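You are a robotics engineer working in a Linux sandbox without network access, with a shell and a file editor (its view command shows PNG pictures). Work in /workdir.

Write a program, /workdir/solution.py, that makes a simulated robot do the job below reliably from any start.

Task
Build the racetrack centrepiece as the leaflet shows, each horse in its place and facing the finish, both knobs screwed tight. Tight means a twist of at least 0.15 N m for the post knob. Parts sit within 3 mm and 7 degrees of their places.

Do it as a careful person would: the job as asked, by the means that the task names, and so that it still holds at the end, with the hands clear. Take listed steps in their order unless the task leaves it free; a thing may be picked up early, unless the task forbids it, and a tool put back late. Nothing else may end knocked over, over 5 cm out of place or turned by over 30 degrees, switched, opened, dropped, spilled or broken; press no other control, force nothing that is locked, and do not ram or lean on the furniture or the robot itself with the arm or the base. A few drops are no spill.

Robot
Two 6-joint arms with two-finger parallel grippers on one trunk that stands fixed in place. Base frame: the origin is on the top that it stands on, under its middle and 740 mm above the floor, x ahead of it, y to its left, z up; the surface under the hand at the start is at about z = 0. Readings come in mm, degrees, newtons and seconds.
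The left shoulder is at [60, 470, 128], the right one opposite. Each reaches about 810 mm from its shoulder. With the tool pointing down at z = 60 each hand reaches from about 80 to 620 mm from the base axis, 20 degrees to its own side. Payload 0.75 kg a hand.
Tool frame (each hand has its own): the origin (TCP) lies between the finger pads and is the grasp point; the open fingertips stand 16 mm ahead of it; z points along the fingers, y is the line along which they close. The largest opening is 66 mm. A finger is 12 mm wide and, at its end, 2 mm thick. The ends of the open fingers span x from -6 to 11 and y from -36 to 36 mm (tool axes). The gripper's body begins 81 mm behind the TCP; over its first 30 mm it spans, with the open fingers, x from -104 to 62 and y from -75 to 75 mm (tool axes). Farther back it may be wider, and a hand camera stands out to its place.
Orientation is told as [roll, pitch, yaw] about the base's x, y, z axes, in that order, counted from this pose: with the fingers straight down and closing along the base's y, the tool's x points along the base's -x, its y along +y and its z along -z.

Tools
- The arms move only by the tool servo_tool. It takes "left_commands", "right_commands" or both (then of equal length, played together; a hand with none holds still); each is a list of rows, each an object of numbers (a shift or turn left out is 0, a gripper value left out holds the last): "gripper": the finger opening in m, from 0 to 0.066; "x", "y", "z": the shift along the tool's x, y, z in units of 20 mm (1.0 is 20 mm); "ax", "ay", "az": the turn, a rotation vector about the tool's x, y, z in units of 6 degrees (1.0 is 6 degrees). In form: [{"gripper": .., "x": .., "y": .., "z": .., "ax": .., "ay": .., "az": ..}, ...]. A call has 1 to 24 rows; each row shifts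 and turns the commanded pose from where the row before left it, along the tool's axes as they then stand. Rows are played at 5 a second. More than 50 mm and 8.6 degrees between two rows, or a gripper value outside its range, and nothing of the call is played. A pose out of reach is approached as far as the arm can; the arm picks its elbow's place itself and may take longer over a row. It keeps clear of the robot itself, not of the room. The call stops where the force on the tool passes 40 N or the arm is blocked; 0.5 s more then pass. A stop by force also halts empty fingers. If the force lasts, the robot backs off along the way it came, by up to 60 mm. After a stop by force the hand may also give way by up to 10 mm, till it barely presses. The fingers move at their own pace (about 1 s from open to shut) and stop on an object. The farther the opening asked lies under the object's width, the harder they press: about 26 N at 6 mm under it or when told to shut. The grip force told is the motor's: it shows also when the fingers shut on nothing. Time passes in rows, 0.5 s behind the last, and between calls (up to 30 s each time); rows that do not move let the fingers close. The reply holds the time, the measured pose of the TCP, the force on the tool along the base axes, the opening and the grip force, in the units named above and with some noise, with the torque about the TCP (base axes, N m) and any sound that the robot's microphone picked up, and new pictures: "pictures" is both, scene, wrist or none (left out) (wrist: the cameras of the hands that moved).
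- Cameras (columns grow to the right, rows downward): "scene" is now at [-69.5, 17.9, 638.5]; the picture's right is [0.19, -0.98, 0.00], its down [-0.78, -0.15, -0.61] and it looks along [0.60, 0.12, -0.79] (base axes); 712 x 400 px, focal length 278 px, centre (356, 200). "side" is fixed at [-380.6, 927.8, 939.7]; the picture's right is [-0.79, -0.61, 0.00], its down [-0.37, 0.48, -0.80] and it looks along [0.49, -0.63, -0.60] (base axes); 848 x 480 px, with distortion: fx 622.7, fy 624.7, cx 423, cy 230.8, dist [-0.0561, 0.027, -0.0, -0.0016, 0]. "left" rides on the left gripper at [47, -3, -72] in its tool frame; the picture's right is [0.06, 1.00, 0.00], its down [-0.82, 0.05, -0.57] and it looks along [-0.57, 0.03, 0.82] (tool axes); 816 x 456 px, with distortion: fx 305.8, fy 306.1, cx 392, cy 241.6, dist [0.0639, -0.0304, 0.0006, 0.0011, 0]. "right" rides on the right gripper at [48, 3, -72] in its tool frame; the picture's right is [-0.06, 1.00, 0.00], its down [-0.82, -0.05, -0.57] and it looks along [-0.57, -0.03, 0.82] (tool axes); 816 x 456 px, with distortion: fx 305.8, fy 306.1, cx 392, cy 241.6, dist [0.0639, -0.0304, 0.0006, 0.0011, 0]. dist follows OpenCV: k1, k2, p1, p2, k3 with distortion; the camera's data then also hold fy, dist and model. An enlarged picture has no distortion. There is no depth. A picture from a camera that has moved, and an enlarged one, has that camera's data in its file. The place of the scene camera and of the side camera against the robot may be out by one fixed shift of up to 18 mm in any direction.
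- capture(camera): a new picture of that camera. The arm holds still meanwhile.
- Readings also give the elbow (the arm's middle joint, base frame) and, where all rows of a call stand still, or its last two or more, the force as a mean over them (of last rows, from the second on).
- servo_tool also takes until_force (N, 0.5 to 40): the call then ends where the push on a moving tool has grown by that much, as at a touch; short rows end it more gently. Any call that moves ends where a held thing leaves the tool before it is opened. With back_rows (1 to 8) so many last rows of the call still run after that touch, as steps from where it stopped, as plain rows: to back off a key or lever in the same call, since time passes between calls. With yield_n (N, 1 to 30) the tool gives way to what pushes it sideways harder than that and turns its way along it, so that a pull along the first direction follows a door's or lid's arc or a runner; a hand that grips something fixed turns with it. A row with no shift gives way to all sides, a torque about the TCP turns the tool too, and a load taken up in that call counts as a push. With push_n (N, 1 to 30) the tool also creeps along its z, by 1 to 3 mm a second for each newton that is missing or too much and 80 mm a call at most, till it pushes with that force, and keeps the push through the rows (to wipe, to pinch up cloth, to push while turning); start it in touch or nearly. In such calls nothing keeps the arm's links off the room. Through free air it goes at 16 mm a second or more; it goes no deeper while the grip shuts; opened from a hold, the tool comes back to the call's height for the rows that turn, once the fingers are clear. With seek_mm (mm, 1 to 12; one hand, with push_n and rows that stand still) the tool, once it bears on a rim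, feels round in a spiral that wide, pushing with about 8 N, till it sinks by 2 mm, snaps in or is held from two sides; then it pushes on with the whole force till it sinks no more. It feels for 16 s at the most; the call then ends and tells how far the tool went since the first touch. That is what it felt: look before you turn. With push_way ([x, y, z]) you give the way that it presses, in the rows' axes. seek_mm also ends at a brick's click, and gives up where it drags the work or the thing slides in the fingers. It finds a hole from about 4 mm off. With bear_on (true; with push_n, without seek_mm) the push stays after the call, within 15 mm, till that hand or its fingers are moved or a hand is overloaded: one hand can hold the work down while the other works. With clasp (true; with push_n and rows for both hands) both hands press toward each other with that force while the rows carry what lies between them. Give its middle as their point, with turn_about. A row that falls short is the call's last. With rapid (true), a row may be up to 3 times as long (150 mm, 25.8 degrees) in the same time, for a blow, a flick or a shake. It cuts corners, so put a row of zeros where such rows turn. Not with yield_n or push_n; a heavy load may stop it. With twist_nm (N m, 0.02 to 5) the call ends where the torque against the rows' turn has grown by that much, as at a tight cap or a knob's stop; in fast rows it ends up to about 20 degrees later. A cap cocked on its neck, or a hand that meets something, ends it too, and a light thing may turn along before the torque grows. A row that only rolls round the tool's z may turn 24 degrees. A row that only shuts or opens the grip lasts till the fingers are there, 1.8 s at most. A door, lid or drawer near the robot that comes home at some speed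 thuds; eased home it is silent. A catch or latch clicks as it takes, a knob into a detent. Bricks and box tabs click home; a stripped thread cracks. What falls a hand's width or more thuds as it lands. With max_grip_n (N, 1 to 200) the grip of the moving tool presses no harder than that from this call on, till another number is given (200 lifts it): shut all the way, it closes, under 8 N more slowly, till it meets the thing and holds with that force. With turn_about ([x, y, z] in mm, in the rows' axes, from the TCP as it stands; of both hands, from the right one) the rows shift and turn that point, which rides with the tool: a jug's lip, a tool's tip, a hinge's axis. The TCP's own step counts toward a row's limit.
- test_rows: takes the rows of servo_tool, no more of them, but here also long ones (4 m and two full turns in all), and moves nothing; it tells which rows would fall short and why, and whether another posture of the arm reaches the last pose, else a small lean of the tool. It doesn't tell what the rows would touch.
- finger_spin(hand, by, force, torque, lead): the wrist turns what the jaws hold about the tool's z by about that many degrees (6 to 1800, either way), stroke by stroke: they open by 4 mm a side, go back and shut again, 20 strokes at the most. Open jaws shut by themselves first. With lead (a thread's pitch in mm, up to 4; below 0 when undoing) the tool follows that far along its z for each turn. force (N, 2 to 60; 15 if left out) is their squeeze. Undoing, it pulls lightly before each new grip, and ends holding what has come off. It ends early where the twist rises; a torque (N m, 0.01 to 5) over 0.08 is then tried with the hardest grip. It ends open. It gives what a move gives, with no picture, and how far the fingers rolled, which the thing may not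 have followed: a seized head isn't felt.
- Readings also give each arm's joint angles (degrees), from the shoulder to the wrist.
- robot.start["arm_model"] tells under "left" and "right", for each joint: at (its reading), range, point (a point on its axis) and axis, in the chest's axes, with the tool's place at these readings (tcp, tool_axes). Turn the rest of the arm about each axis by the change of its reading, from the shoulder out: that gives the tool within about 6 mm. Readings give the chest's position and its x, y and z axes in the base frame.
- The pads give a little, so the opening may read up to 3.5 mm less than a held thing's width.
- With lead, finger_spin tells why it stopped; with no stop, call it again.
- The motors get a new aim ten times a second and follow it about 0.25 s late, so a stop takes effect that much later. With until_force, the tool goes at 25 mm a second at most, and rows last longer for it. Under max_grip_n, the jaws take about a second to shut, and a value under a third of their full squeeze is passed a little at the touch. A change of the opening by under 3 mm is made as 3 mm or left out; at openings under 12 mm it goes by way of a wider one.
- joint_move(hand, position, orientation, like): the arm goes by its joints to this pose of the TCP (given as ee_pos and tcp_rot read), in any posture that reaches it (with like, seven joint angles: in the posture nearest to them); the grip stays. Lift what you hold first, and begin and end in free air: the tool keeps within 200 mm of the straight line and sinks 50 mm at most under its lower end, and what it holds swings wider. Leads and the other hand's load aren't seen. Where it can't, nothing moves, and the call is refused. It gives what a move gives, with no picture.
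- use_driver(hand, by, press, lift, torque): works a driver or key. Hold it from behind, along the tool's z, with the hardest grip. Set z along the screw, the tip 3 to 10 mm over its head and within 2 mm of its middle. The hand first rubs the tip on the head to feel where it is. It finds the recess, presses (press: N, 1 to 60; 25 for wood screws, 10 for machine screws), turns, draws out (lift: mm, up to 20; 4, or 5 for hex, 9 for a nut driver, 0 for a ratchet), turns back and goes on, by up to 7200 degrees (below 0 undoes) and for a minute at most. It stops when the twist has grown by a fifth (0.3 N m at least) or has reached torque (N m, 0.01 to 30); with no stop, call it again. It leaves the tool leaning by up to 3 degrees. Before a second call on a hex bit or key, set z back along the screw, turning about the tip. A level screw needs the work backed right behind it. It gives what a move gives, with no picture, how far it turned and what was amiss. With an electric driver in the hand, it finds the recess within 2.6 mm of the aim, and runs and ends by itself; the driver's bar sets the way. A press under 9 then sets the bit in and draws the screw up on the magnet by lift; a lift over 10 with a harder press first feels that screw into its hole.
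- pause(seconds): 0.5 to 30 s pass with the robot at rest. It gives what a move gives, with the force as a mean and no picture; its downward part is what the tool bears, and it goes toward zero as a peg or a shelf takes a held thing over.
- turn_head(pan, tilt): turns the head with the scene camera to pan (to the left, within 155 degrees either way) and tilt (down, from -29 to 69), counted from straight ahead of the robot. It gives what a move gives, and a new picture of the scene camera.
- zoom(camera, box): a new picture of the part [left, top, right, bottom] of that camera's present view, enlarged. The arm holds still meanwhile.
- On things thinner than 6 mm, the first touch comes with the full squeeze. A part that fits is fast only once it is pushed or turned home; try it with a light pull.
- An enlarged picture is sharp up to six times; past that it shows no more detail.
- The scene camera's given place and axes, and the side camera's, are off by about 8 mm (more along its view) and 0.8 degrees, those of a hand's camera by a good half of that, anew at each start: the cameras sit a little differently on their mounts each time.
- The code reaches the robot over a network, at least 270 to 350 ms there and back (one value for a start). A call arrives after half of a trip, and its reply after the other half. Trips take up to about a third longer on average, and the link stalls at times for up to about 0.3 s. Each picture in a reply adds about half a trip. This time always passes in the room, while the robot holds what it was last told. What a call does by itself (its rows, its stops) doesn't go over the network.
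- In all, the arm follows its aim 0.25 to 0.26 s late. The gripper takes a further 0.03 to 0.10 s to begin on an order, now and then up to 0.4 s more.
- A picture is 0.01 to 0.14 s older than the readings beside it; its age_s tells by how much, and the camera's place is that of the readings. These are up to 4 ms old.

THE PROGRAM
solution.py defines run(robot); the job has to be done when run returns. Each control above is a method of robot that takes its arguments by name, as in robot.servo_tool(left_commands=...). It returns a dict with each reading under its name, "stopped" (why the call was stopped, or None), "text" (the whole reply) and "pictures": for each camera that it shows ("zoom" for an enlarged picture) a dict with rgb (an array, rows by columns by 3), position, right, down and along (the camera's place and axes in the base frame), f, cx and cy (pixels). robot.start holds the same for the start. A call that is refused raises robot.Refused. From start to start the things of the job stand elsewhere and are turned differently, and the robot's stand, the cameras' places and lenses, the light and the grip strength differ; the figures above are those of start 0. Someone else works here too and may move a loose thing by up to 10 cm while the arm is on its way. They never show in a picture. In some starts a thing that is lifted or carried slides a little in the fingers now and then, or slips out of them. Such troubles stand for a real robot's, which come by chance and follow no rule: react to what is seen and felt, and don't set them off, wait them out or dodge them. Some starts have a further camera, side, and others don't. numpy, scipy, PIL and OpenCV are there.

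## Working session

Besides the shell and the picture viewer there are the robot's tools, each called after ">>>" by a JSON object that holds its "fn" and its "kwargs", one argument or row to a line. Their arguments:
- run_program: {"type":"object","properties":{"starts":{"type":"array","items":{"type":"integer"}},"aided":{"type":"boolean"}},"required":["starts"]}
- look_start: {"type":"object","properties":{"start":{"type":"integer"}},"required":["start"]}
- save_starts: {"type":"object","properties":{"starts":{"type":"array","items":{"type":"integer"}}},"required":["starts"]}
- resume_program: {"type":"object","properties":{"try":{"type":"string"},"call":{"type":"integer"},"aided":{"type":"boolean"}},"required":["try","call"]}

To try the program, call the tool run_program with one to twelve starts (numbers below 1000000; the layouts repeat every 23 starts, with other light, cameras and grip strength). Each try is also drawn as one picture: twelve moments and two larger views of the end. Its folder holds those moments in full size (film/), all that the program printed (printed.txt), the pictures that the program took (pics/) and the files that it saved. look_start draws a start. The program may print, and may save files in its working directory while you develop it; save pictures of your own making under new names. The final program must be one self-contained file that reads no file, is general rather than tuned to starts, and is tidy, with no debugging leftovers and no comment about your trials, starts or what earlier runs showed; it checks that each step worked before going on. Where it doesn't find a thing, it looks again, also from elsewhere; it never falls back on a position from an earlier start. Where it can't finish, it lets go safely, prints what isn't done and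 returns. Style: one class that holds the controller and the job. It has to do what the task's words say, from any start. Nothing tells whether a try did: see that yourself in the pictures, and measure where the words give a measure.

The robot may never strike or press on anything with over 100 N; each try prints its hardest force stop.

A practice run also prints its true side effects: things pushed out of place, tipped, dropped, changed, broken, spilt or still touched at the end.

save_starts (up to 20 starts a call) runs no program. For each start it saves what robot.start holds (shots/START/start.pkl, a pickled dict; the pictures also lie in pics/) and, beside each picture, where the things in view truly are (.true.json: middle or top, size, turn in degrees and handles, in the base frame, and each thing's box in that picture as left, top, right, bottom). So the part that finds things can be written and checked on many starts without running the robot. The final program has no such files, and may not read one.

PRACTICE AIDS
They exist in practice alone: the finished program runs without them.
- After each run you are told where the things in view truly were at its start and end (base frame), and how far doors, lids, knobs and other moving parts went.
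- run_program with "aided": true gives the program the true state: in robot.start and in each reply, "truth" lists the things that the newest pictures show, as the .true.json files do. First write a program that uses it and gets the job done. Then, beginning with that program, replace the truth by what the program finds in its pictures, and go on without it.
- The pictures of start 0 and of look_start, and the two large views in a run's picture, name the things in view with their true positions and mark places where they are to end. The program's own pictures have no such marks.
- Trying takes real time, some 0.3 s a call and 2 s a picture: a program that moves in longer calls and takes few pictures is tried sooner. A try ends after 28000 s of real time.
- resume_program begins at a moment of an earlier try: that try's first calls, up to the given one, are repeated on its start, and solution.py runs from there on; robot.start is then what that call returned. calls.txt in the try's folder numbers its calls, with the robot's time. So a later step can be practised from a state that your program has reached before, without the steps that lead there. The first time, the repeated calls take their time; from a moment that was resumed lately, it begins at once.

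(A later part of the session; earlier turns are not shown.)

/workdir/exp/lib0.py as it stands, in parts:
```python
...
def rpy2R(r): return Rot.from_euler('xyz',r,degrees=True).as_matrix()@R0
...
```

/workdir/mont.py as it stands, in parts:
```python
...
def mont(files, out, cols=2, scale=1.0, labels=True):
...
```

View /workdir/tmp/a.png

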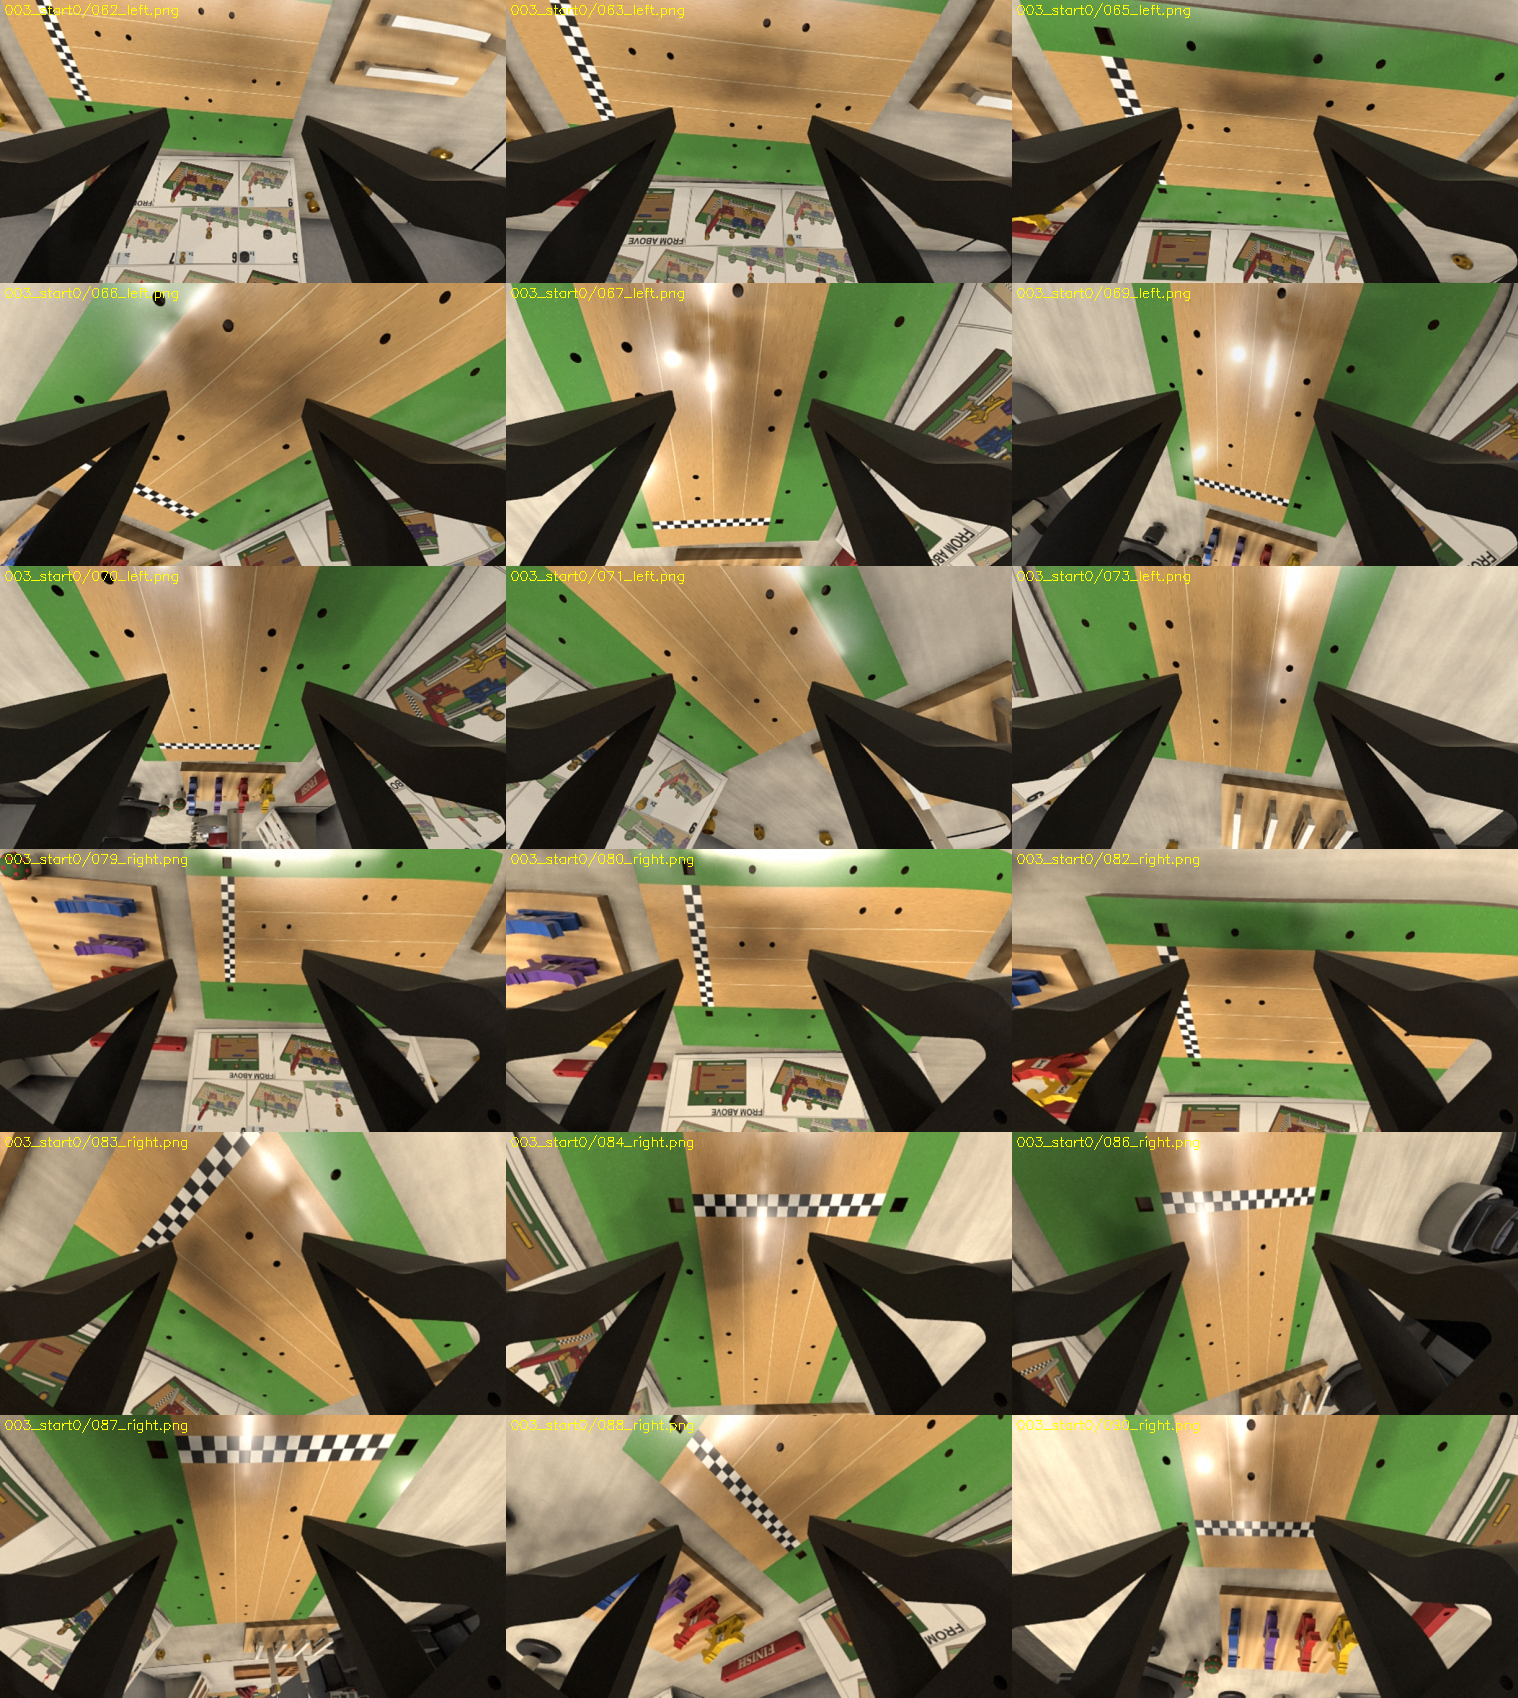

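```bash
cd /workdir; cat > exp/v0.py <<'EOF'
import numpy as np, cv2, json
from scipy.spatial.transform import Rotation as Rot
from scipy.optimize import least_squares
class Cam:
    def __init__(s,d,rgb=None):
        s.p=np.array(d['position'],float); R=np.array([d['right'],d['down'],d['along']],float).T
        u,_,vt=np.linalg.svd(R); s.R=u@vt
        s.K=np.array([[d['f'],0,d['cx']],[0,d.get('fy',d['f']),d['cy']],[0,0,1]]); s.dist=np.array(d.get('dist',[0]*5),float); s.rgb=rgb
    def proj(s,P,R=None,p=None):
        R=s.R if R is None else R; p=s.p if p is None else p
        c=(np.atleast_2d(P)-p)@R; x=c[:,0]/c[:,2]; y=c[:,1]/c[:,2]; r2=x*x+y*y; k1,k2,p1,p2,k3=s.dist
        g=1+k1*r2+k2*r2*r2+k3*r2**3
        return np.c_[(x*g+2*p1*x*y+p2*(r2+2*x*x))*s.K[0,0]+s.K[0,2],(y*g+p1*(r2+2*y*y)+2*p2*x*y)*s.K[1,1]+s.K[1,2]]
    def rays(s,uv):
        n=cv2.undistortPointsIter(np.array(uv,float).reshape(-1,1,2),s.K,s.dist,None,None,(3,40,1e-9)).reshape(-1,2)
        d=np.c_[n,np.ones(len(n))]@s.R.T; return d/np.linalg.norm(d,axis=1)[:,None]
    def onz(s,uv,z):
        d=s.rays(uv); return s.p+d*((z-s.p[2])/d[:,2])[:,None]
def load(f):
    return Cam(json.load(open(f.replace('.png','.json'))),cv2.imread(f)[:,:,::-1].copy())
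def blobs(rgb,k=31):
    v=rgb.max(2).astype(np.float32); v=cv2.GaussianBlur(v,(0,0),0.6)
    bg=cv2.morphologyEx(v,cv2.MORPH_CLOSE,cv2.getStructuringElement(cv2.MORPH_ELLIPSE,(k,k)))
    m=((v<0.6*bg)&(bg>60)).astype(np.uint8)
    n,l,st,c=cv2.connectedComponentsWithStats(m)
    return np.array([list(c[i])+[st[i,4]] for i in range(1,n) if 6<st[i,4]<900 and st[i,4]>0.45*st[i,2]*st[i,3]])
EOF
cat > tmp/g1.py <<'EOF'
import sys; sys.path.insert(0,'exp')
from v0 import *
c=load('runs/002_start0/pics/008_zoom.png')
b=blobs(c.rgb); P=c.onz(b[:,:2],16)
corn=c.onz([[795-712,1052-800],[1299-712,1163-800],[1321-712,877-800]],16); print(corn, np.linalg.norm(corn[1]-corn[0]),np.linalg.norm(corn[2]-corn[1]))
ex=corn[1]-corn[0]; ex/=np.linalg.norm(ex); ey=np.cross([0,0,1],ex); o=(corn[0]+corn[2])/2
print(o,np.degrees(np.arctan2(ex[1],ex[0])))
for p,q in zip(P,b):
    u,v=(p-o)@ex,(p-o)@ey
    if abs(u)<175 and abs(v)<125 and not(115<u<150 and -90<v<60): print('%.1f %.1f'%(u,v),q.round(1))
EOF
python3 tmp/g1.py
```

```text
[[ 267.93567407  242.26567397   16.        ]
 [ 250.62922787 -127.91633349   16.        ]
 [ 521.63082758 -143.85986246   16.        ]] 370.58633504862274 271.47018834284296
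[394.78325083  49.20290575  16.        ] -92.67669639198735
-105.3 107.3 [270.7  40.8  29. ]
-22.3 107.6 [362.9  57.3  29. ]
-160.7 64.6 [196.3  64.6  32. ]
61.1 107.5 [458.2  74.6  33. ]
-67.4 64.7 [301.1  84.   32. ]
-20.5 64.7 [355.1  94.1  32. ]
73.3 64.7 [465.9 114.8  34. ]
-50.8 31.3 [311.2 117.2  35. ]
-15.4 31.2 [353.1 125.3  35. ]
133.9 64.6 [539.4 128.5 136. ]
-149.7 -5.2 [183.9 128.3  35. ]
-114.4 -5.3 [225.2 136.6  38. ]
47.7 -41.9 [414.3 213.   45. ]
-77.6 -78.4 [244.7 218.8  45. ]
83.0 -42.0 [460.1 222.3  45. ]
-42.1 -78.3 [289.6 228.1  46. ]
-161.7 -112.4 [125.6 233.   49. ]
-68.4 -112.6 [244.3 258.9  51. ]
-21.6 -112.8 [305.5 272.4  51. ]
128.4 -95.3 [512.7 295.4 112. ]
72.2 -112.9 [431.9 299.8  55. ]
132.6 -113.1 [516.  318.2 207. ]
```

```bash
cd /workdir; cat > tmp/g2.py <<'EOF'
import sys,glob,pickle; sys.path.insert(0,'exp')
from v0 import *
np.set_printoptions(precision=2,suppress=True,linewidth=200)
H=np.array([[-105.3,107.3],[-22.3,107.6],[61.1,107.5],[-160.7,64.6],[-67.4,64.7],[-20.5,64.7],[73.3,64.7],[-50.8,31.3],[-15.4,31.2],[-149.7,-5.2],[-114.4,-5.3],[47.7,-41.9],[83,-42],[-77.6,-78.4],[-42.1,-78.3],[-161.7,-112.4],[-68.4,-112.6],[-21.6,-112.8],[72.2,-112.9],[133.9,64.6],[132.6,-113.1]])
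H=H*90/93.6
yaw=np.radians(-92.7); Rb=Rot.from_euler('z',yaw).as_matrix(); o=np.array([385,48,16.])
W=lambda H:np.c_[H,np.zeros(len(H))]@Rb.T+o
obs=[]
def fit(c,P,uv,x0):
    f=lambda x:(c.proj(P,Rot.from_rotvec(x[3:]).as_matrix()@c.R,c.p+x[:3])-uv).ravel()
    return least_squares(f,x0,loss='soft_l1').x
for f in sorted(glob.glob('runs/003_start0/pics/0[6-9]*_[lr]*.png'))+['runs/002_start0/pics/008_zoom.png']:
    c=load(f); b=blobs(c.rgb)
    if len(b)<5: continue
    Q=c.onz(b[:,:2],16)[:,:2]; P=W(H)
    best=None
    for i in range(len(Q)):
      for j in range(len(P)):
        d=Q[i]-P[j,:2]
        if np.linalg.norm(d)>45: continue
        for a in (-6,-3,0,3,6):
         for sc in (.9,.95,1,1.05,1.1):
          A=(P[:,:2]-P[j,:2])@Rot.from_euler('z',a,degrees=True).as_matrix()[:2,:2].T*sc+Q[i]
          D=np.linalg.norm(A[:,None]-Q[None],axis=2); s=np.maximum(0,1-D.min(1)/8).sum()
          if best is None or s>best[0]: best=(s,D)
    if best is None: continue
    D=best[1]; I=np.where(D.min(1)<7)[0]; J=D.argmin(1)[I]; x=np.zeros(6)
    if len(I)<4: print(f,'few'); continue
    for th in (8,4,2.5):
        x=fit(c,P[I],b[J,:2],x); uv=c.proj(P,Rot.from_rotvec(x[3:]).as_matrix()@c.R,c.p+x[:3])
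        D=np.linalg.norm(uv[:,None]-b[None,:,:2],axis=2); I=np.where(D.min(1)<th)[0]; J=D.argmin(1)[I]
        if len(I)<4: break
    if len(I)>=6: obs.append((f,c,I,b[J,:2],x))
    else: print(f,'few',len(I))
def res(z):
    h=z[:2*len(H)].reshape(-1,2); P=W(h); r=[0.01*(h-H).ravel()]
    for k,(f,c,I,uv,_) in enumerate(obs):
        x=z[2*len(H)+6*k:][:6]; r.append((c.proj(P[I],Rot.from_rotvec(x[3:]).as_matrix()@c.R,c.p+x[:3])-uv).ravel())
    return np.concatenate(r)
s=least_squares(res,np.r_[H.ravel(),np.concatenate([o_[4] for o_ in obs])],loss='soft_l1',f_scale=.3)
h=s.x[:2*len(H)].reshape(-1,2)
a=np.arctan2(*(h[6]-h[3]+h[18]-h[15])[::-1]); h=h@Rot.from_euler('z',a).as_matrix()[:2,:2]
h*=90/np.mean([h[4,0]-h[3,0],h[6,0]-h[5,0],h[16,0]-h[15,0],h[18,0]-h[17,0]])
h-=[h[19:,0].mean(),h[19:,1].mean()]
print(h, np.std(s.fun[2*len(H):]))
for k,(f,c,I,uv,_) in enumerate(obs):
    x=s.x[2*len(H)+6*k:][:6]; print(f[-14:],len(I),x[:3],np.degrees(x[3:]))
EOF
python3 tmp/g2.py
```

```text
[[-230.06  126.13]
 [-150.04  125.97]
 [ -69.94  125.95]
 [-283.14   85.13]
 [-193.01   85.01]
 [-147.93   84.92]
 [ -57.99   84.94]
 [-176.97   53.01]
 [-142.96   52.97]
 [-272.09   18.02]
 [-238.01   18.02]
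 [ -81.95  -17.  ]
 [ -48.02  -17.01]
 [-201.94  -52.03]
 [-167.93  -52.03]
 [-282.93  -85.08]
 [-192.89  -85.01]
 [-147.9   -84.98]
 [ -58.02  -84.89]
 [  -0.07   84.91]
 [   0.07  -84.91]] 0.16255322540343134
s/062_left.png 15 [  6.37 -19.81  -8.98] [ 0.7  -4.92 -0.07]
s/063_left.png 13 [  4.03 -21.6   -9.61] [ 0.3  -4.99 -0.78]
s/065_left.png 18 [  3.58 -21.87 -10.23] [-0.69 -4.68 -1.27]
s/066_left.png 13 [  5.18 -24.66 -10.18] [ 0.16 -5.04 -1.34]
s/067_left.png 14 [  6.05 -27.35  -6.98] [ 0.9  -5.34 -1.36]
s/069_left.png 15 [  4.21 -25.4  -10.97] [ 1.94 -5.68 -0.12]
s/070_left.png 14 [  6.86 -26.01  -6.18] [ 1.91 -4.7  -1.02]
s/071_left.png 14 [  0.89 -20.89  -9.74] [ 0.01 -4.97 -1.65]
s/073_left.png 12 [ -2.66 -23.25  -7.43] [-0.28 -5.05 -1.59]
s/074_left.png 14 [  5.49 -21.85 -10.75] [ 0.67 -5.03 -0.09]
s/076_left.png 15 [  9.78 -17.85  -7.63] [ 2.92 -4.39  0.8 ]
/077_right.png 8 [ 14.68 -15.52   1.72] [-0.76  1.62  1.39]
/079_right.png 15 [ 14.77 -16.28  -0.2 ] [-1.85  0.69  1.49]
/080_right.png 15 [ 16.24 -17.13   1.15] [-1.94  0.74  1.49]
/082_right.png 15 [ 17.81 -16.85   0.61] [-2.01  0.63  1.44]
/083_right.png 15 [ 13.92 -15.65   0.36] [-1.5   1.03  1.37]
/084_right.png 18 [ 11.78 -16.23   0.44] [-1.26  1.63  1.06]
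/086_right.png 18 [ 13.02 -18.    -1.73] [-1.17  1.88  1.76]
/087_right.png 17 [ 12.39 -16.92  -0.09] [-0.99  1.5   1.98]
/088_right.png 6 [ 16.13 -16.75  -1.55] [-2.26  0.71  1.72]
/090_right.png 6 [ 16.72 -16.34  -3.51] [-3.32  1.22  1.47]
/091_right.png 15 [ 15.72 -15.82  -1.77] [-1.86  0.71  1.14]
s/008_zoom.png 21 [  9.67  -7.23 -23.12] [0.53 0.15 0.2 ]
```

```bash
cd /workdir; cat >> exp/v0.py <<'EOF'
HOLES=np.array([[-230,126],[-150,126],[-70,126],[-283,85],[-193,85],[-148,85],[-58,85],[-177,53],[-143,53],[-272,18],[-238,18],[-82,-17],[-48,-17],[-202,-52],[-168,-52],[-283,-85],[-193,-85],[-148,-85],[-58,-85],[0,85],[0,-85]],float)
def T(R=np.eye(3),p=(0,0,0)):
    M=np.eye(4); M[:3,:3]=R; M[:3,3]=p; return M
def X6(x): return T(Rot.from_rotvec(x[3:],degrees=True).as_matrix(),x[:3])
def L6(M): return np.r_[M[:3,3],Rot.from_matrix(M[:3,:3]).as_rotvec(degrees=True)]
inv=np.linalg.inv
class Kin:
    def __init__(s,m,chest):
        J=[0,1,3,4,5,6]; s.at=np.array(m['at'])[J]; s.pt=np.array(m['point'])[J]+chest; s.ax=np.array(m['axis'])[J]; s.ax/=np.linalg.norm(s.ax,axis=1)[:,None]
        u,_,vt=np.linalg.svd(np.array(m['tool_axes']).T); s.M=T(u@vt,np.array(m['tcp'])+chest)
    def fk(s,q,full=False):
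        M=np.eye(4); ax=[];pt=[]
        for i in range(6):
            ax.append(M[:3,:3]@s.ax[i]); pt.append(M[:3,:3]@s.pt[i]+M[:3,3])
            R=Rot.from_rotvec(s.ax[i]*(q[i]-s.at[i]),degrees=True).as_matrix(); M=M@T(R,s.pt[i]-R@s.pt[i])
        return (M@s.M,np.array(ax),np.array(pt)) if full else M@s.M
def boardpose(c,B,tol=45):
    b=blobs(c.rgb)
    if len(b)<5: return None
    Q=c.onz(b[:,:2],B[2,3])[:,:2]; H3=np.c_[HOLES,np.zeros(len(HOLES))]; P=H3@B[:3,:3].T+B[:3,3]; best=None
    rots=[Rot.from_euler('z',a,degrees=True).as_matrix()[:2,:2].T*sc for a in (-6,-3,0,3,6) for sc in (.9,.95,1,1.05,1.1)]
    for i in range(len(Q)):
      for j in range(len(P)):
        if np.linalg.norm(Q[i]-P[j,:2])>tol: continue
        for M in rots:
          D=np.linalg.norm(((P[:,:2]-P[j,:2])@M+Q[i])[:,None]-Q[None],axis=2); s=np.maximum(0,1-D.min(1)/8).sum()
          if best is None or s>best[0]: best=(s,D)
    if best is None: return None
    D=best[1]; I=np.where(D.min(1)<7)[0]; J=D.argmin(1)[I]; x=np.zeros(6)
    pr=lambda x,P:c.proj(P,Rot.from_rotvec(x[3:]).as_matrix()@c.R,c.p+x[:3])
    for th in (8,4,2.5,1.2,1.2):
        if len(I)<4: return None
        x=least_squares(lambda x:(pr(x,P[I])-b[J,:2]).ravel(),x,loss='soft_l1',f_scale=.3).x
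        D=np.linalg.norm(pr(x,P)[:,None]-b[None,:,:2],axis=2); I=np.where(D.min(1)<th)[0]; J=D.argmin(1)[I]
    if len(I)<7: return None
    return inv(B)@T(Rot.from_rotvec(x[3:]).as_matrix()@c.R,c.p+x[:3]),len(I)
EOF
cat > tmp/g3.py <<'EOF'
import sys,glob,pickle; sys.path.insert(0,'exp')
from v0 import *; from lib0 import rpy2R
np.set_printoptions(precision=2,suppress=True,linewidth=200)
log=pickle.load(open('runs/003_start0/log.pkl','rb')); st=log[0][2]
B=T(Rot.from_euler('z',-92.7,degrees=True).as_matrix(),[365,-70,16])
for h in ('left','right'):
    k=Kin(st['arm_model'][h],np.array([0,0,128.]))
    E=[d for n,kw,d in log[1:] if h in d['pictures']]; F=sorted(glob.glob(f'runs/003_start0/pics/*_{h}.png'))[1:]
    D=[]
    for d,f in zip(E,F):
        c=load(f); q=np.array(d[h+'_joint angles'])[[0,1,3,4,5,6]]; M=T(rpy2R(d[h+'_tcp_rot']),d[h+'_ee_pos']); C=T(c.R,c.p)
        print(L6(inv(k.fk(q))@M),L6(inv(M)@C))
        r=boardpose(c,B)
        if r: D.append((q,M,C,r[0],d[h+'_force']))
    X=X6(np.mean([L6(inv(M)@C) for q,M,C,_,_ in D],0))
    D=[(least_squares(lambda q:L6(inv(k.fk(q)@X)@C)*[1,1,1,10,10,10],q).x,M,C,Y,F) for q,M,C,Y,F in D]
    def res(z,pr=1):
        r=[]
        for q,M,C,Y,F in D:
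            P=k.fk(q+z[:6])@X@X6(z[6:12]); Z=B@X6([z[12],z[13],z[14],0,0,z[15]])@Y
            r.append(np.r_[Z[:3,3]-P[:3,3],Rot.from_matrix(Z[:3,:3]@P[:3,:3].T).as_rotvec(degrees=True)*3])
        return np.r_[np.ravel(r),z[:6]*.1,z[6:9]*.1,z[9:12]*.6,z[14]*.1]
    s=least_squares(res,np.zeros(16)); print(h,'dq',s.x[:6],'cam',s.x[6:12],'board',s.x[12:]); print(np.c_[s.fun[:6*len(D)].reshape(-1,6)/[1,1,1,3,3,3],[d[4] for d in D]])
EOF
python3 tmp/g3.py
```

```text
[ 0.31 -0.14 -0.14 -0.03  0.04  0.07] [ 47.09  -2.58 -70.64 -28.1  -26.37  83.64]
[-0.06  0.1   0.09 -0.06  0.03 -0.  ] [ 47.23  -2.32 -70.94 -28.11 -26.44  83.61]
[ 0.44  0.07  0.67 -0.1  -0.01  0.  ] [ 47.03  -2.57 -71.15 -28.06 -26.37  83.66]
[-0.12  0.42 -0.12 -0.07 -0.02 -0.08] [ 47.21  -2.15 -70.77 -28.04 -26.41  83.62]
[-0.17 -0.34  0.34  0.04  0.03  0.1 ] [ 47.52  -2.57 -70.96 -28.05 -26.43  83.56]
[-0.3   0.3   0.08 -0.08 -0.02 -0.01] [ 47.03  -2.57 -70.97 -28.04 -26.47  83.56]
[-0.53 -0.24 -0.07 -0.   -0.05  0.01] [ 47.11  -2.43 -71.01 -28.04 -26.41  83.58]
[-0.2   0.11  0.38 -0.09 -0.06  0.05] [ 47.    -2.53 -71.07 -28.07 -26.42  83.56]
[ 0.05  0.47  0.52 -0.08 -0.1  -0.05] [ 47.13  -2.76 -71.01 -28.12 -26.42  83.68]
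[ 0.27 -0.29  0.46 -0.03  0.1   0.07] [ 47.36  -2.48 -71.05 -28.13 -26.42  83.58]
[ 0.01 -0.09  0.09 -0.09  0.03 -0.01] [ 47.39  -2.43 -70.91 -28.04 -26.4   83.61]
left dq [-0.    0.85 -1.12 -4.39 -2.77  0.97] cam [2.81 0.97 3.71 0.36 0.2  0.03] board [-14.15   6.04   4.08   1.06]
[[ 0.48  1.27  0.7   0.04  0.05  0.08 -5.3   4.9  -3.3 ]
 [-0.25  0.1   0.99  0.08 -0.04  0.04 -4.    6.3  -0.8 ]
 [ 1.04  0.49  0.69 -0.09  0.11  0.05  0.7  -0.5   2.9 ]
 [-0.78 -0.27  0.14 -0.19  0.01  0.22  4.1  -5.7   0.2 ]
 [-0.39 -0.09 -0.37 -0.07 -0.    0.11 -1.9   0.9  -3.9 ]
 [ 0.25  0.35 -0.62 -0.02 -0.32  0.   -6.5   6.9  -2.  ]
 [-0.16 -0.17 -0.16  0.16  0.22 -0.1   6.2  -4.7  -0.4 ]
 [-0.38 -0.56 -0.46 -0.04 -0.07 -0.32 -4.    5.1  -1.3 ]
 [ 0.08 -0.38 -0.47  0.06  0.06 -0.35 -4.8   6.4  -1.4 ]
 [ 0.12 -0.75 -0.48  0.04 -0.04  0.19 -0.4   0.4  -3.1 ]]
[ 0.02 -0.03  0.2   0.02  0.03  0.04] [ 46.87   2.31 -71.49 -26.9  -28.44  90.23]
[0.09 0.02 0.48 0.01 0.07 0.04] [ 46.86   1.97 -71.39 -26.86 -28.48  90.17]
[ 0.17  0.01  0.42  0.04  0.07 -0.04] [ 46.96   2.33 -71.45 -26.93 -28.49  90.22]
[ 0.21 -0.03 -0.46 -0.02  0.02 -0.04] [ 46.87   2.23 -71.47 -26.92 -28.53  90.21]
[ 0.09 -0.31  0.11 -0.03  0.03 -0.02] [ 46.71   2.18 -71.66 -26.92 -28.53  90.19]
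[ 0.18  0.11  0.13 -0.03  0.06 -0.03] [ 46.8    2.23 -71.27 -26.94 -28.58  90.22]
[ 0.31 -0.6   0.    0.02  0.03  0.09] [ 47.2    2.04 -71.33 -26.92 -28.48  90.19]
[ 0.08 -0.33  0.02  0.01 -0.1   0.06] [ 46.94   1.93 -71.76 -26.89 -28.5   90.17]
[-0.05 -0.17  0.45  0.11 -0.03 -0.  ] [ 46.87   2.15 -71.59 -26.86 -28.46  90.23]
[ 0.32 -0.24 -0.23 -0.04  0.02 -0.04] [ 46.73   2.14 -71.72 -26.79 -28.49  90.21]
[-0.59  0.01  0.44 -0.06 -0.05  0.05] [ 47.05   2.31 -71.68 -26.83 -28.5   90.22]
right dq [ 0.    0.79 -1.    0.01  2.62 -1.5 ] cam [ 2.61  3.82 -2.05 -0.44  0.26  0.06] board [ -6.02 -24.97   3.57   0.09]
[[ 0.15  0.02 -0.86  0.1  -0.08  0.09 -4.8  -2.7  -3.7 ]
 [-0.97  0.49  0.26 -0.04 -0.07  0.15 -4.6  -8.9  -3.3 ]
 [ 0.19 -0.39  1.9  -0.06  0.05  0.14  1.    1.2   2.7 ]
 [ 1.47 -0.48  1.57 -0.03  0.12  0.1   1.1   1.6   2.9 ]
 [-0.41 -0.19  0.2   0.02 -0.1   0.06  3.9   6.5   1.7 ]
 [-0.24  0.01  0.39  0.16 -0.08 -0.23 -2.9  -2.6  -1.6 ]
 [-0.35 -0.3  -2.42 -0.38  0.18  0.02 -7.9  -8.7  -2.4 ]
 [ 0.34 -0.02  0.21  0.07  0.06  0.04  6.3   6.3   0.7 ]
 [-0.18  0.86 -1.3  -0.08 -0.07 -0.22 -0.9  -1.4  -3.8 ]]
```

```bash
cd /workdir
cat > tmp/g4.py <<'EOF'
import sys,glob,pickle; sys.path.insert(0,'exp')
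from v0 import *
np.set_printoptions(precision=0,suppress=True,linewidth=200)
for s in range(12):
    c=load(f'shots/{s}/pics/000_scene.png')
    im=c.rgb.astype(float); g=((im[...,1]-np.maximum(im[...,0],im[...,2]))/(im[...,1]+20)>0.12).astype(np.float32)
    U,V=np.meshgrid(np.arange(-330,80,5.),np.arange(-130,180,5.)); U=U.ravel();V=V.ravel()
    w=np.where((U>-306)&(U<50)&(((V>-107)&(V<-70))|((V>70)&(V<154))),1,-1.)
    g=cv2.GaussianBlur(g,(0,0),1)
    def sc(x):
        a=np.radians(x[2]); P=np.c_[x[0]+U*np.cos(a)-V*np.sin(a),x[1]+U*np.sin(a)+V*np.cos(a),U*0+16]; uv=c.proj(P).astype(np.float32)
        return -(cv2.remap(g,uv[:,:1],uv[:,1:],1)[:,0]*w).sum()
    from scipy.optimize import minimize
    x0=min(([x,y,-90] for x in range(250,500,20) for y in range(-200,100,20)),key=sc)
    x=minimize(sc,x0,method='Nelder-Mead',options=dict(initial_simplex=np.r_[[x0],x0+np.diag([10,10,3])])).x
    B=T(Rot.from_euler('z',x[2],degrees=True).as_matrix(),[x[0],x[1],16])
    pts=dict(pF=(0,85),pN=(0,-85),purple=(-255,18),blue=(-160,53),yel=(-185,-52),fFR=(-103,85),fNR=(-103,-85),bL=(-230,126),pod=(-150,126),bR=(-70,126))
    o=''
    for n,p in pts.items():
        P=(B@[p[0],p[1],0,1])[:2]; o+=f' {n} {np.linalg.norm(P-[60,470]):.0f}/{np.linalg.norm(P-[60,-470]):.0f}'
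    print(s,x,o)
EOF
python3 tmp/g4.py
```

```text
0 [365. -77. -93.]  pF 675/551 pN 586/454 purple 446/729 blue 535/661 yel 445/637 fFR 598/631 fNR 494/549 bL 548/759 pod 596/693 bR 650/630
1 [380. -79. -94.]  pF 686/560 pN 593/461 purple 461/735 blue 548/668 yel 457/643 fFR 611/639 fNR 503/555 bL 565/767 pod 611/701 bR 663/639
2 [ 348. -136.  -86.]  pF 706/504 pN 644/386 purple 454/657 blue 552/597 yel 480/562 fFR 617/574 fNR 545/474 bL 542/697 pod 603/636 bR 667/581
3 [365.  80. -94.]  pF 555/669 pN 444/597 purple 365/871 blue 436/796 yel 333/783 fFR 493/759 fNR 362/695 bL 476/890 pod 505/819 bR 545/750
4 [ 347. -125.  -87.]  pF 698/510 pN 632/397 purple 449/669 blue 546/607 yel 471/574 fFR 611/582 fNR 534/486 bL 540/706 pod 598/645 bR 661/587
5 [ 361. -126.  -87.]  pF 707/519 pN 638/403 purple 459/673 blue 555/613 yel 478/579 fFR 620/590 fNR 540/491 bL 551/713 pod 609/652 bR 671/596
6 [ 319. -180.  -92.]  pF 739/448 pN 670/341 purple 489/615 blue 586/549 yel 511/522 fFR 651/522 fNR 573/434 bL 579/648 pod 639/584 bR 702/525
7 [ 325. -129.  -95.]  pF 699/483 pN 619/391 purple 460/666 blue 553/596 yel 469/576 fFR 617/564 fNR 525/488 bL 558/693 pod 610/626 bR 669/563
8 [267. -64. -87.]  pF 605/503 pN 552/420 purple 351/695 blue 449/621 yel 381/606 fFR 515/587 fNR 451/518 bL 439/718 pod 499/649 bR 564/583
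9 [ 331. -118.  -91.]  pF 689/499 pN 614/400 purple 445/675 blue 540/607 yel 459/583 fFR 604/578 fNR 518/495 bL 541/705 pod 596/640 bR 656/578
10 [ 330. -104.  -87.]  pF 671/512 pN 607/406 purple 421/680 blue 518/615 yel 444/586 fFR 584/588 fNR 508/498 bL 512/714 pod 571/650 bR 634/591
11 [372.  47. -94.]  pF 584/648 pN 475/570 purple 385/845 blue 460/771 yel 359/756 fFR 518/735 fNR 392/668 bL 495/866 pod 528/796 bR 571/729
```

```bash
cd /workdir; cat > tmp/g5.py <<'EOF'
import sys,glob,pickle; sys.path.insert(0,'exp'); sys.path.insert(0,'.')
from v0 import *; from mont import mont
Bs=[[365,-77,-93],[380,-79,-94],[348,-136,-86],[365,80,-94],[347,-125,-87],[361,-126,-87],[319,-180,-92],[325,-129,-95],[267,-64,-87],[331,-118,-91],[330,-104,-87],[372,47,-94]]
ims=[]
for s,x in enumerate(Bs):
    c=load(f'shots/{s}/pics/000_scene.png')
    U,V=np.meshgrid(np.arange(-850,750,3.),np.arange(450,-400,-3.)); a=np.radians(x[2])
    P=np.c_[(x[0]+U*np.cos(a)-V*np.sin(a)).ravel(),(x[1]+U*np.sin(a)+V*np.cos(a)).ravel(),U.ravel()*0]; uv=c.proj(P).astype(np.float32).reshape(*U.shape,2)
    im=cv2.remap(c.rgb[:,:,::-1],uv[...,0],uv[...,1],1).copy()
    for u in range(-800,750,200): cv2.line(im,((u+850)//3,0),((u+850)//3,300),(255,255,0),1) if u else 0
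    for v in (200,): cv2.line(im,(0,(450-v)//3),(600,(450-v)//3),(255,255,0),1)
    cv2.putText(im,str(s),(5,20),0,.7,(0,0,255),2); ims.append(im)
mont(ims,'tmp/a.png',3)
EOF
python3 tmp/g5.py
```

```text
(no output)
```

View /workdir/tmp/a.png

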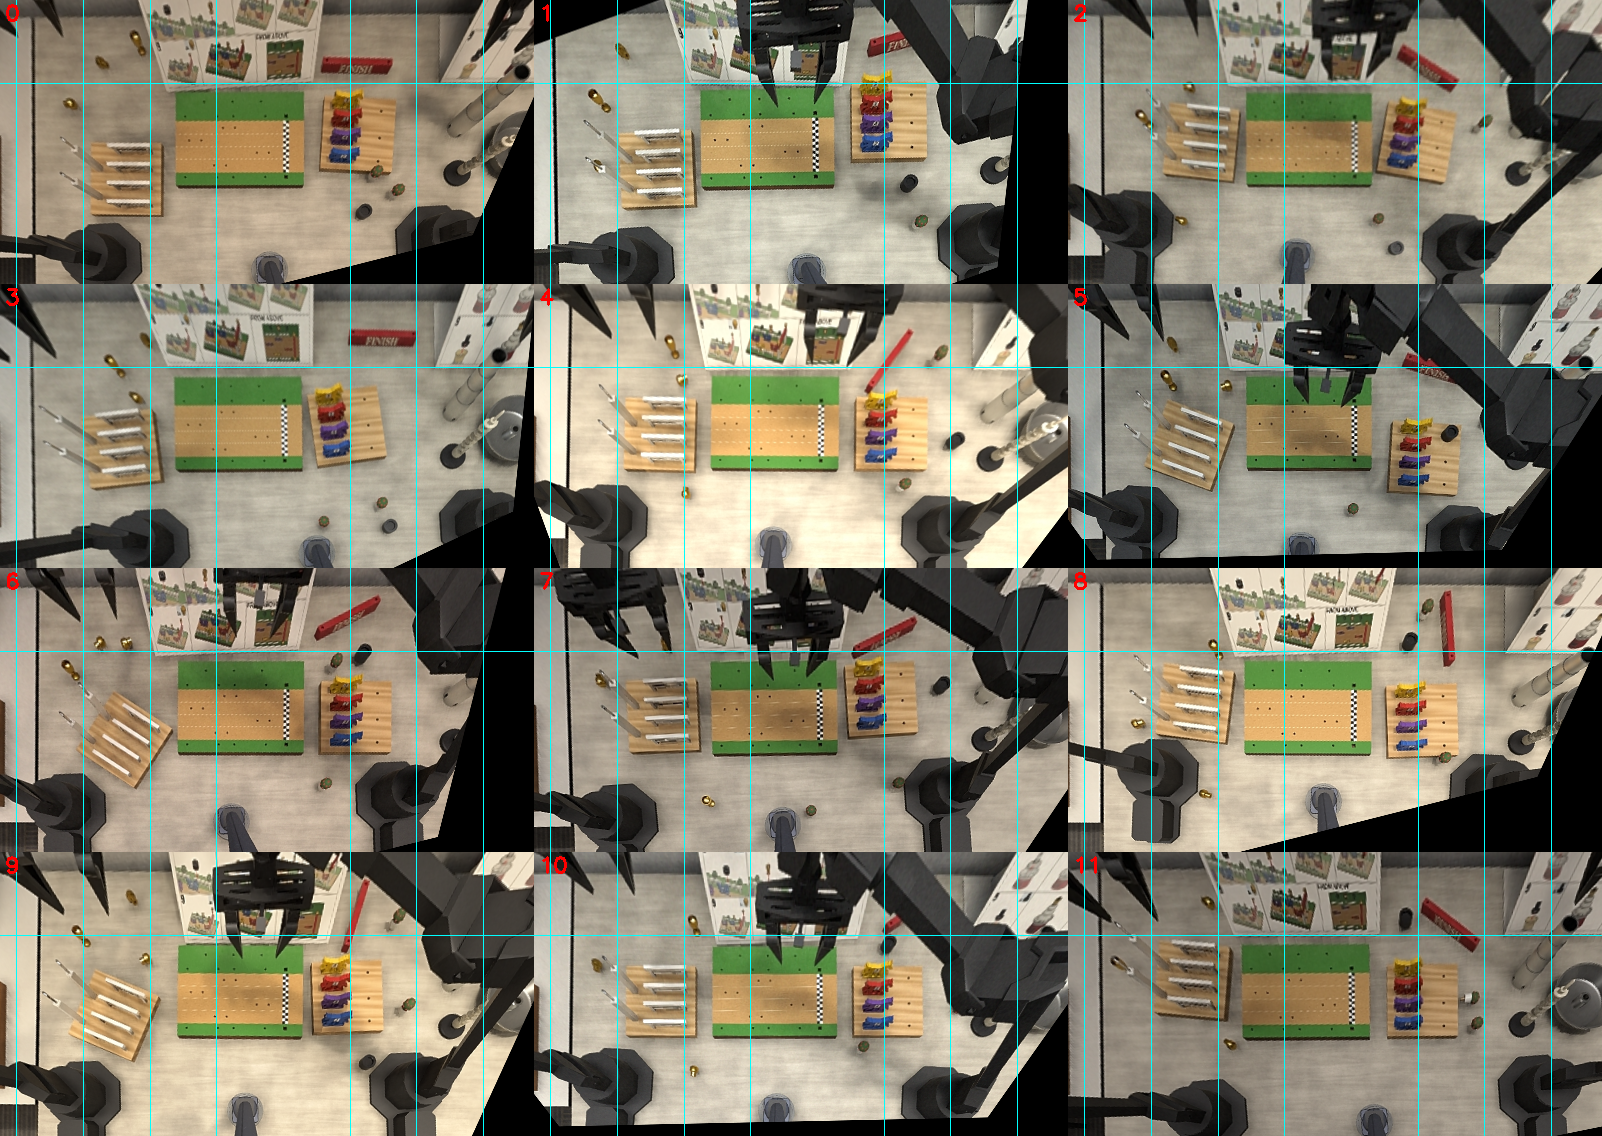

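```bash
cd /workdir
cat > exp/k0.py <<'EOF'
import numpy as np
from scipy.spatial.transform import Rotation as Rot
def rot(ax,a):
    a=np.radians(a); c,s=np.cos(a),np.sin(a); R=np.zeros(np.shape(a)+(3,3)); i,j=(ax+1)%3,(ax+2)%3
    R[...,ax,ax]=1; R[...,i,i]=c; R[...,j,j]=c; R[...,j,i]=s; R[...,i,j]=-s; return R
UP=305.94; BEND=np.degrees(np.arctan2(60,300)); FORE=300; HAND=199.7
TOOL=np.array([[0,0,1],[0,1,0],[-1,0,0.]])
def fk(h,q,jac=False):
    s=1 if h=='right' else -1; sh=np.array([60,-470*s,128.])
    R1=rot(2,s*q[0]); e=sh+R1@rot(1,q[1]+BEND)@[0,0,UP]; R3=R1@rot(1,q[1]+q[2]-90); w=e+R3@[FORE,0,0]
    R5=R3@rot(0,s*q[3])@rot(1,q[4]); R=R5@rot(0,s*q[5])@TOOL; M=np.eye(4); M[:3,:3]=R; M[:3,3]=p=w+HAND*R[:,2]
    if not jac: return M
    ax=np.array([[0,0,s],R1[:,1],R1[:,1],s*R3[:,0],R5[:,1],s*R[:,2]]); pt=np.array([sh,sh,e,w,w,w])
    return M,np.c_[np.cross(ax,p-pt),ax].T
def ik(h,M):
    s=1 if h=='right' else -1; w=M[:3,3]-HAND*M[:3,2]-[60,-470*s,128.]; a=np.degrees(np.arctan2(w[1],w[0])); d=np.linalg.norm(w)
    el=np.degrees(np.arccos((d*d-UP**2-FORE**2)/(2*UP*FORE))); q2=np.degrees(np.arccos(w[2]/d)-np.arccos((d*d+UP**2-FORE**2)/(2*d*UP)))-BEND; q3=el+BEND
    W=(rot(2,a)@rot(1,q2+q3-90)).T@M[:3,:3]@TOOL.T
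    return np.array([s*a,q2,q3,s*np.degrees(np.arctan2(W[1,0],-W[2,0])),np.degrees(np.arccos(W[0,0])),s*np.degrees(np.arctan2(W[0,1],W[0,2]))])
EOF
cat > tmp/g6.py <<'EOF'
import sys,glob,pickle; sys.path.insert(0,'exp')
from v0 import *; from lib0 import rpy2R; from k0 import *
np.set_printoptions(precision=2,suppress=True,linewidth=200)
log=pickle.load(open('runs/003_start0/log.pkl','rb')); st=log[0][2]
for h in ('left','right'):
    C=T(rpy2R(st[h+'_tcp_rot']),st[h+'_ee_pos']); A=[];Bq=[]
    for k,(n,kw,d) in enumerate(log[1:]):
        if h+'_commands' not in kw: continue
        for r in kw[h+'_commands']: C=C@X6(np.array([r.get(a,0)*20 for a in 'xyz']+[r.get('a'+a,0)*6 for a in 'xyz']))
        M=T(rpy2R(d[h+'_tcp_rot']),d[h+'_ee_pos']); q=ik(h,M); qr=np.array(d[h+'_joint angles'])[[0,1,3,4,5,6]]
        J=fk(h,q,1)[1]; tau=J.T@np.r_[np.array(d[h+'_force'])/1000,d[h+'_torque']]
        A.append(ik(h,C)-q);Bq.append(tau)
        if k>50: print(h,q-qr,A[-1],tau)
    A=np.array(A);Bq=np.array(Bq)
    for i in range(6):
        p=np.polyfit(Bq[:,i],A[:,i],1); print(i,p,np.std(np.polyval(p,Bq[:,i])-A[:,i]))
EOF
python3 tmp/g6.py
```

```text
left [ 0.04 -0.09  0.08 -0.02  0.02  0.02] [-0.    0.58 -0.69  0.43 -0.7   0.31] [0.32 0.91 2.55 0.22 1.63 0.03]
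left [-0.01 -0.06  0.08 -0.05  0.01  0.05] [-0.11  0.62 -0.82  0.82 -0.58 -0.32] [-0.21  0.34  2.14 -0.12  1.63 -0.02]
left [ 0.07 -0.06  0.19 -0.1  -0.08  0.14] [-0.07  0.28  0.36  1.02 -0.57 -0.43] [-0.16 -1.28 -0.95 -0.11 -0.05 -0.02]
left [-0.03 -0.1   0.11 -0.08 -0.06  0.13] [-0.15 -1.73  0.45  0.48 -0.37 -0.49] [ 0.   -0.44 -2.14 -0.01 -1.43  0.  ]
left [ 0.03 -0.07  0.15  0.05 -0.06 -0.04] [-0.25 -1.79 -0.68  0.46 -0.01 -0.46] [ 0.36  1.72  1.51  0.13  0.22 -0.  ]
left [ 0.01 -0.08  0.1  -0.   -0.13  0.06] [-0.38  0.83 -1.28  0.95  0.72 -0.14] [-0.07  0.69  2.38 -0.35  1.6   0.05]
left [ 0.04 -0.11  0.1   0.08 -0.07  0.04] [-0.28 -1.76  0.68  1.1  -0.72 -0.79] [-0.54  0.16 -1.99  0.   -1.38 -0.03]
left [ 0.   -0.02  0.08 -0.1   0.04  0.03] [ 0.11  0.19 -0.19  0.52 -0.29  0.19] [ 0.01  0.4   2.01 -0.08  1.17 -0.04]
left [ 0.05 -0.01  0.09 -0.02  0.08  0.15] [ 0.13  0.42 -0.55  0.53 -0.05  0.01] [ 0.07  0.54  2.37 -0.    1.44 -0.02]
left [ 0.03 -0.03  0.12  0.03 -0.04  0.01] [-0.44 -1.87 -0.44  0.4   0.12 -0.62] [-0.03  1.08  0.83  0.06 -0.1   0.05]
left [ 0.07 -0.06  0.09 -0.09 -0.02  0.11] [-0.13 -0.95  0.31  0.24  0.32  0.07] [ 0.11 -0.11 -1.88  0.11 -1.28  0.05]
0 [-0.09 -0.06] 0.15663875690030454
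1 [-0.01 -0.21] 0.539000848830342
2 [-0.26 -0.13] 0.2065354839158144
3 [-0.72  0.14] 0.25117038743920644
4 [ 0.03 -0.03] 0.2434751347628549
5 [-2.11 -0.02] 0.21784535686801385
right [ 0.01 -0.07  0.12 -0.02 -0.05  0.08] [-0.05  0.75 -0.84  0.22  0.09  0.17] [-0.04  0.46  1.89  0.01  0.96 -0.01]
right [-0.01 -0.09  0.21  0.02 -0.09  0.08] [ 0.06  0.35 -1.28  0.67  0.37  0.32] [-0.12  0.61  2.1  -0.    1.84 -0.04]
right [ 0.01 -0.05  0.12  0.   -0.01  0.01] [ 0.18  0.16 -0.07  0.63 -0.22  0.12] [-0.18 -1.29 -0.98 -0.1  -0.21 -0.  ]
right [ 0.02 -0.14  0.1  -0.02  0.01  0.02] [ 0.21  0.19 -0.42  0.63  0.27  0.15] [-0.22 -1.47 -1.18 -0.09 -0.25 -0.  ]
right [-0.04 -0.11  0.17  0.02 -0.07 -0.02] [-0.2  -1.05 -0.26  0.8   0.15 -0.59] [-0.04 -1.08 -2.21 -0.02 -1.39  0.02]
right [ 0.   -0.09  0.14  0.02 -0.    0.01] [-0.36 -1.07 -0.29  1.03 -0.13 -0.64] [0.35 0.95 1.35 0.14 0.76 0.04]
right [-0.05 -0.05  0.06 -0.02 -0.01  0.07] [-0.27 -0.03 -0.28  1.08  0.22 -0.02] [ 0.5   1.19  2.12 -0.07  2.14  0.01]
right [-0.06 -0.11  0.17  0.13 -0.14 -0.03] [ 0.05 -2.37  0.52  1.04 -0.51 -0.44] [-0.59 -0.53 -2.51  0.05 -1.7  -0.01]
right [ 0.   -0.02  0.07 -0.05  0.07  0.05] [ 0.05  0.19 -0.99  0.79  0.31  0.06] [-0.28  0.85  2.51 -0.19  1.6  -0.05]
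right [ 0.05 -0.07  0.03 -0.05  0.06  0.05] [ 0.04  0.18 -1.    0.73  0.4  -0.1 ] [-0.32  1.3   2.71 -0.11  1.79 -0.02]
right [-0.05 -0.12  0.24 -0.06 -0.21  0.03] [-0.17 -1.98 -1.05  0.79  0.57 -0.38] [ 0.07  1.7   1.22  0.    0.2  -0.01]
0 [-0.47 -0.08] 0.1096528071986725
1 [-0.03 -0.42] 0.980113327584792
2 [-0.21 -0.41] 0.3270432062900697
3 [0.6  0.79] 0.2252267995329443
4 [0.13 0.07] 0.24838341554595786
5 [-8.3  -0.17] 0.24618840963010966
```

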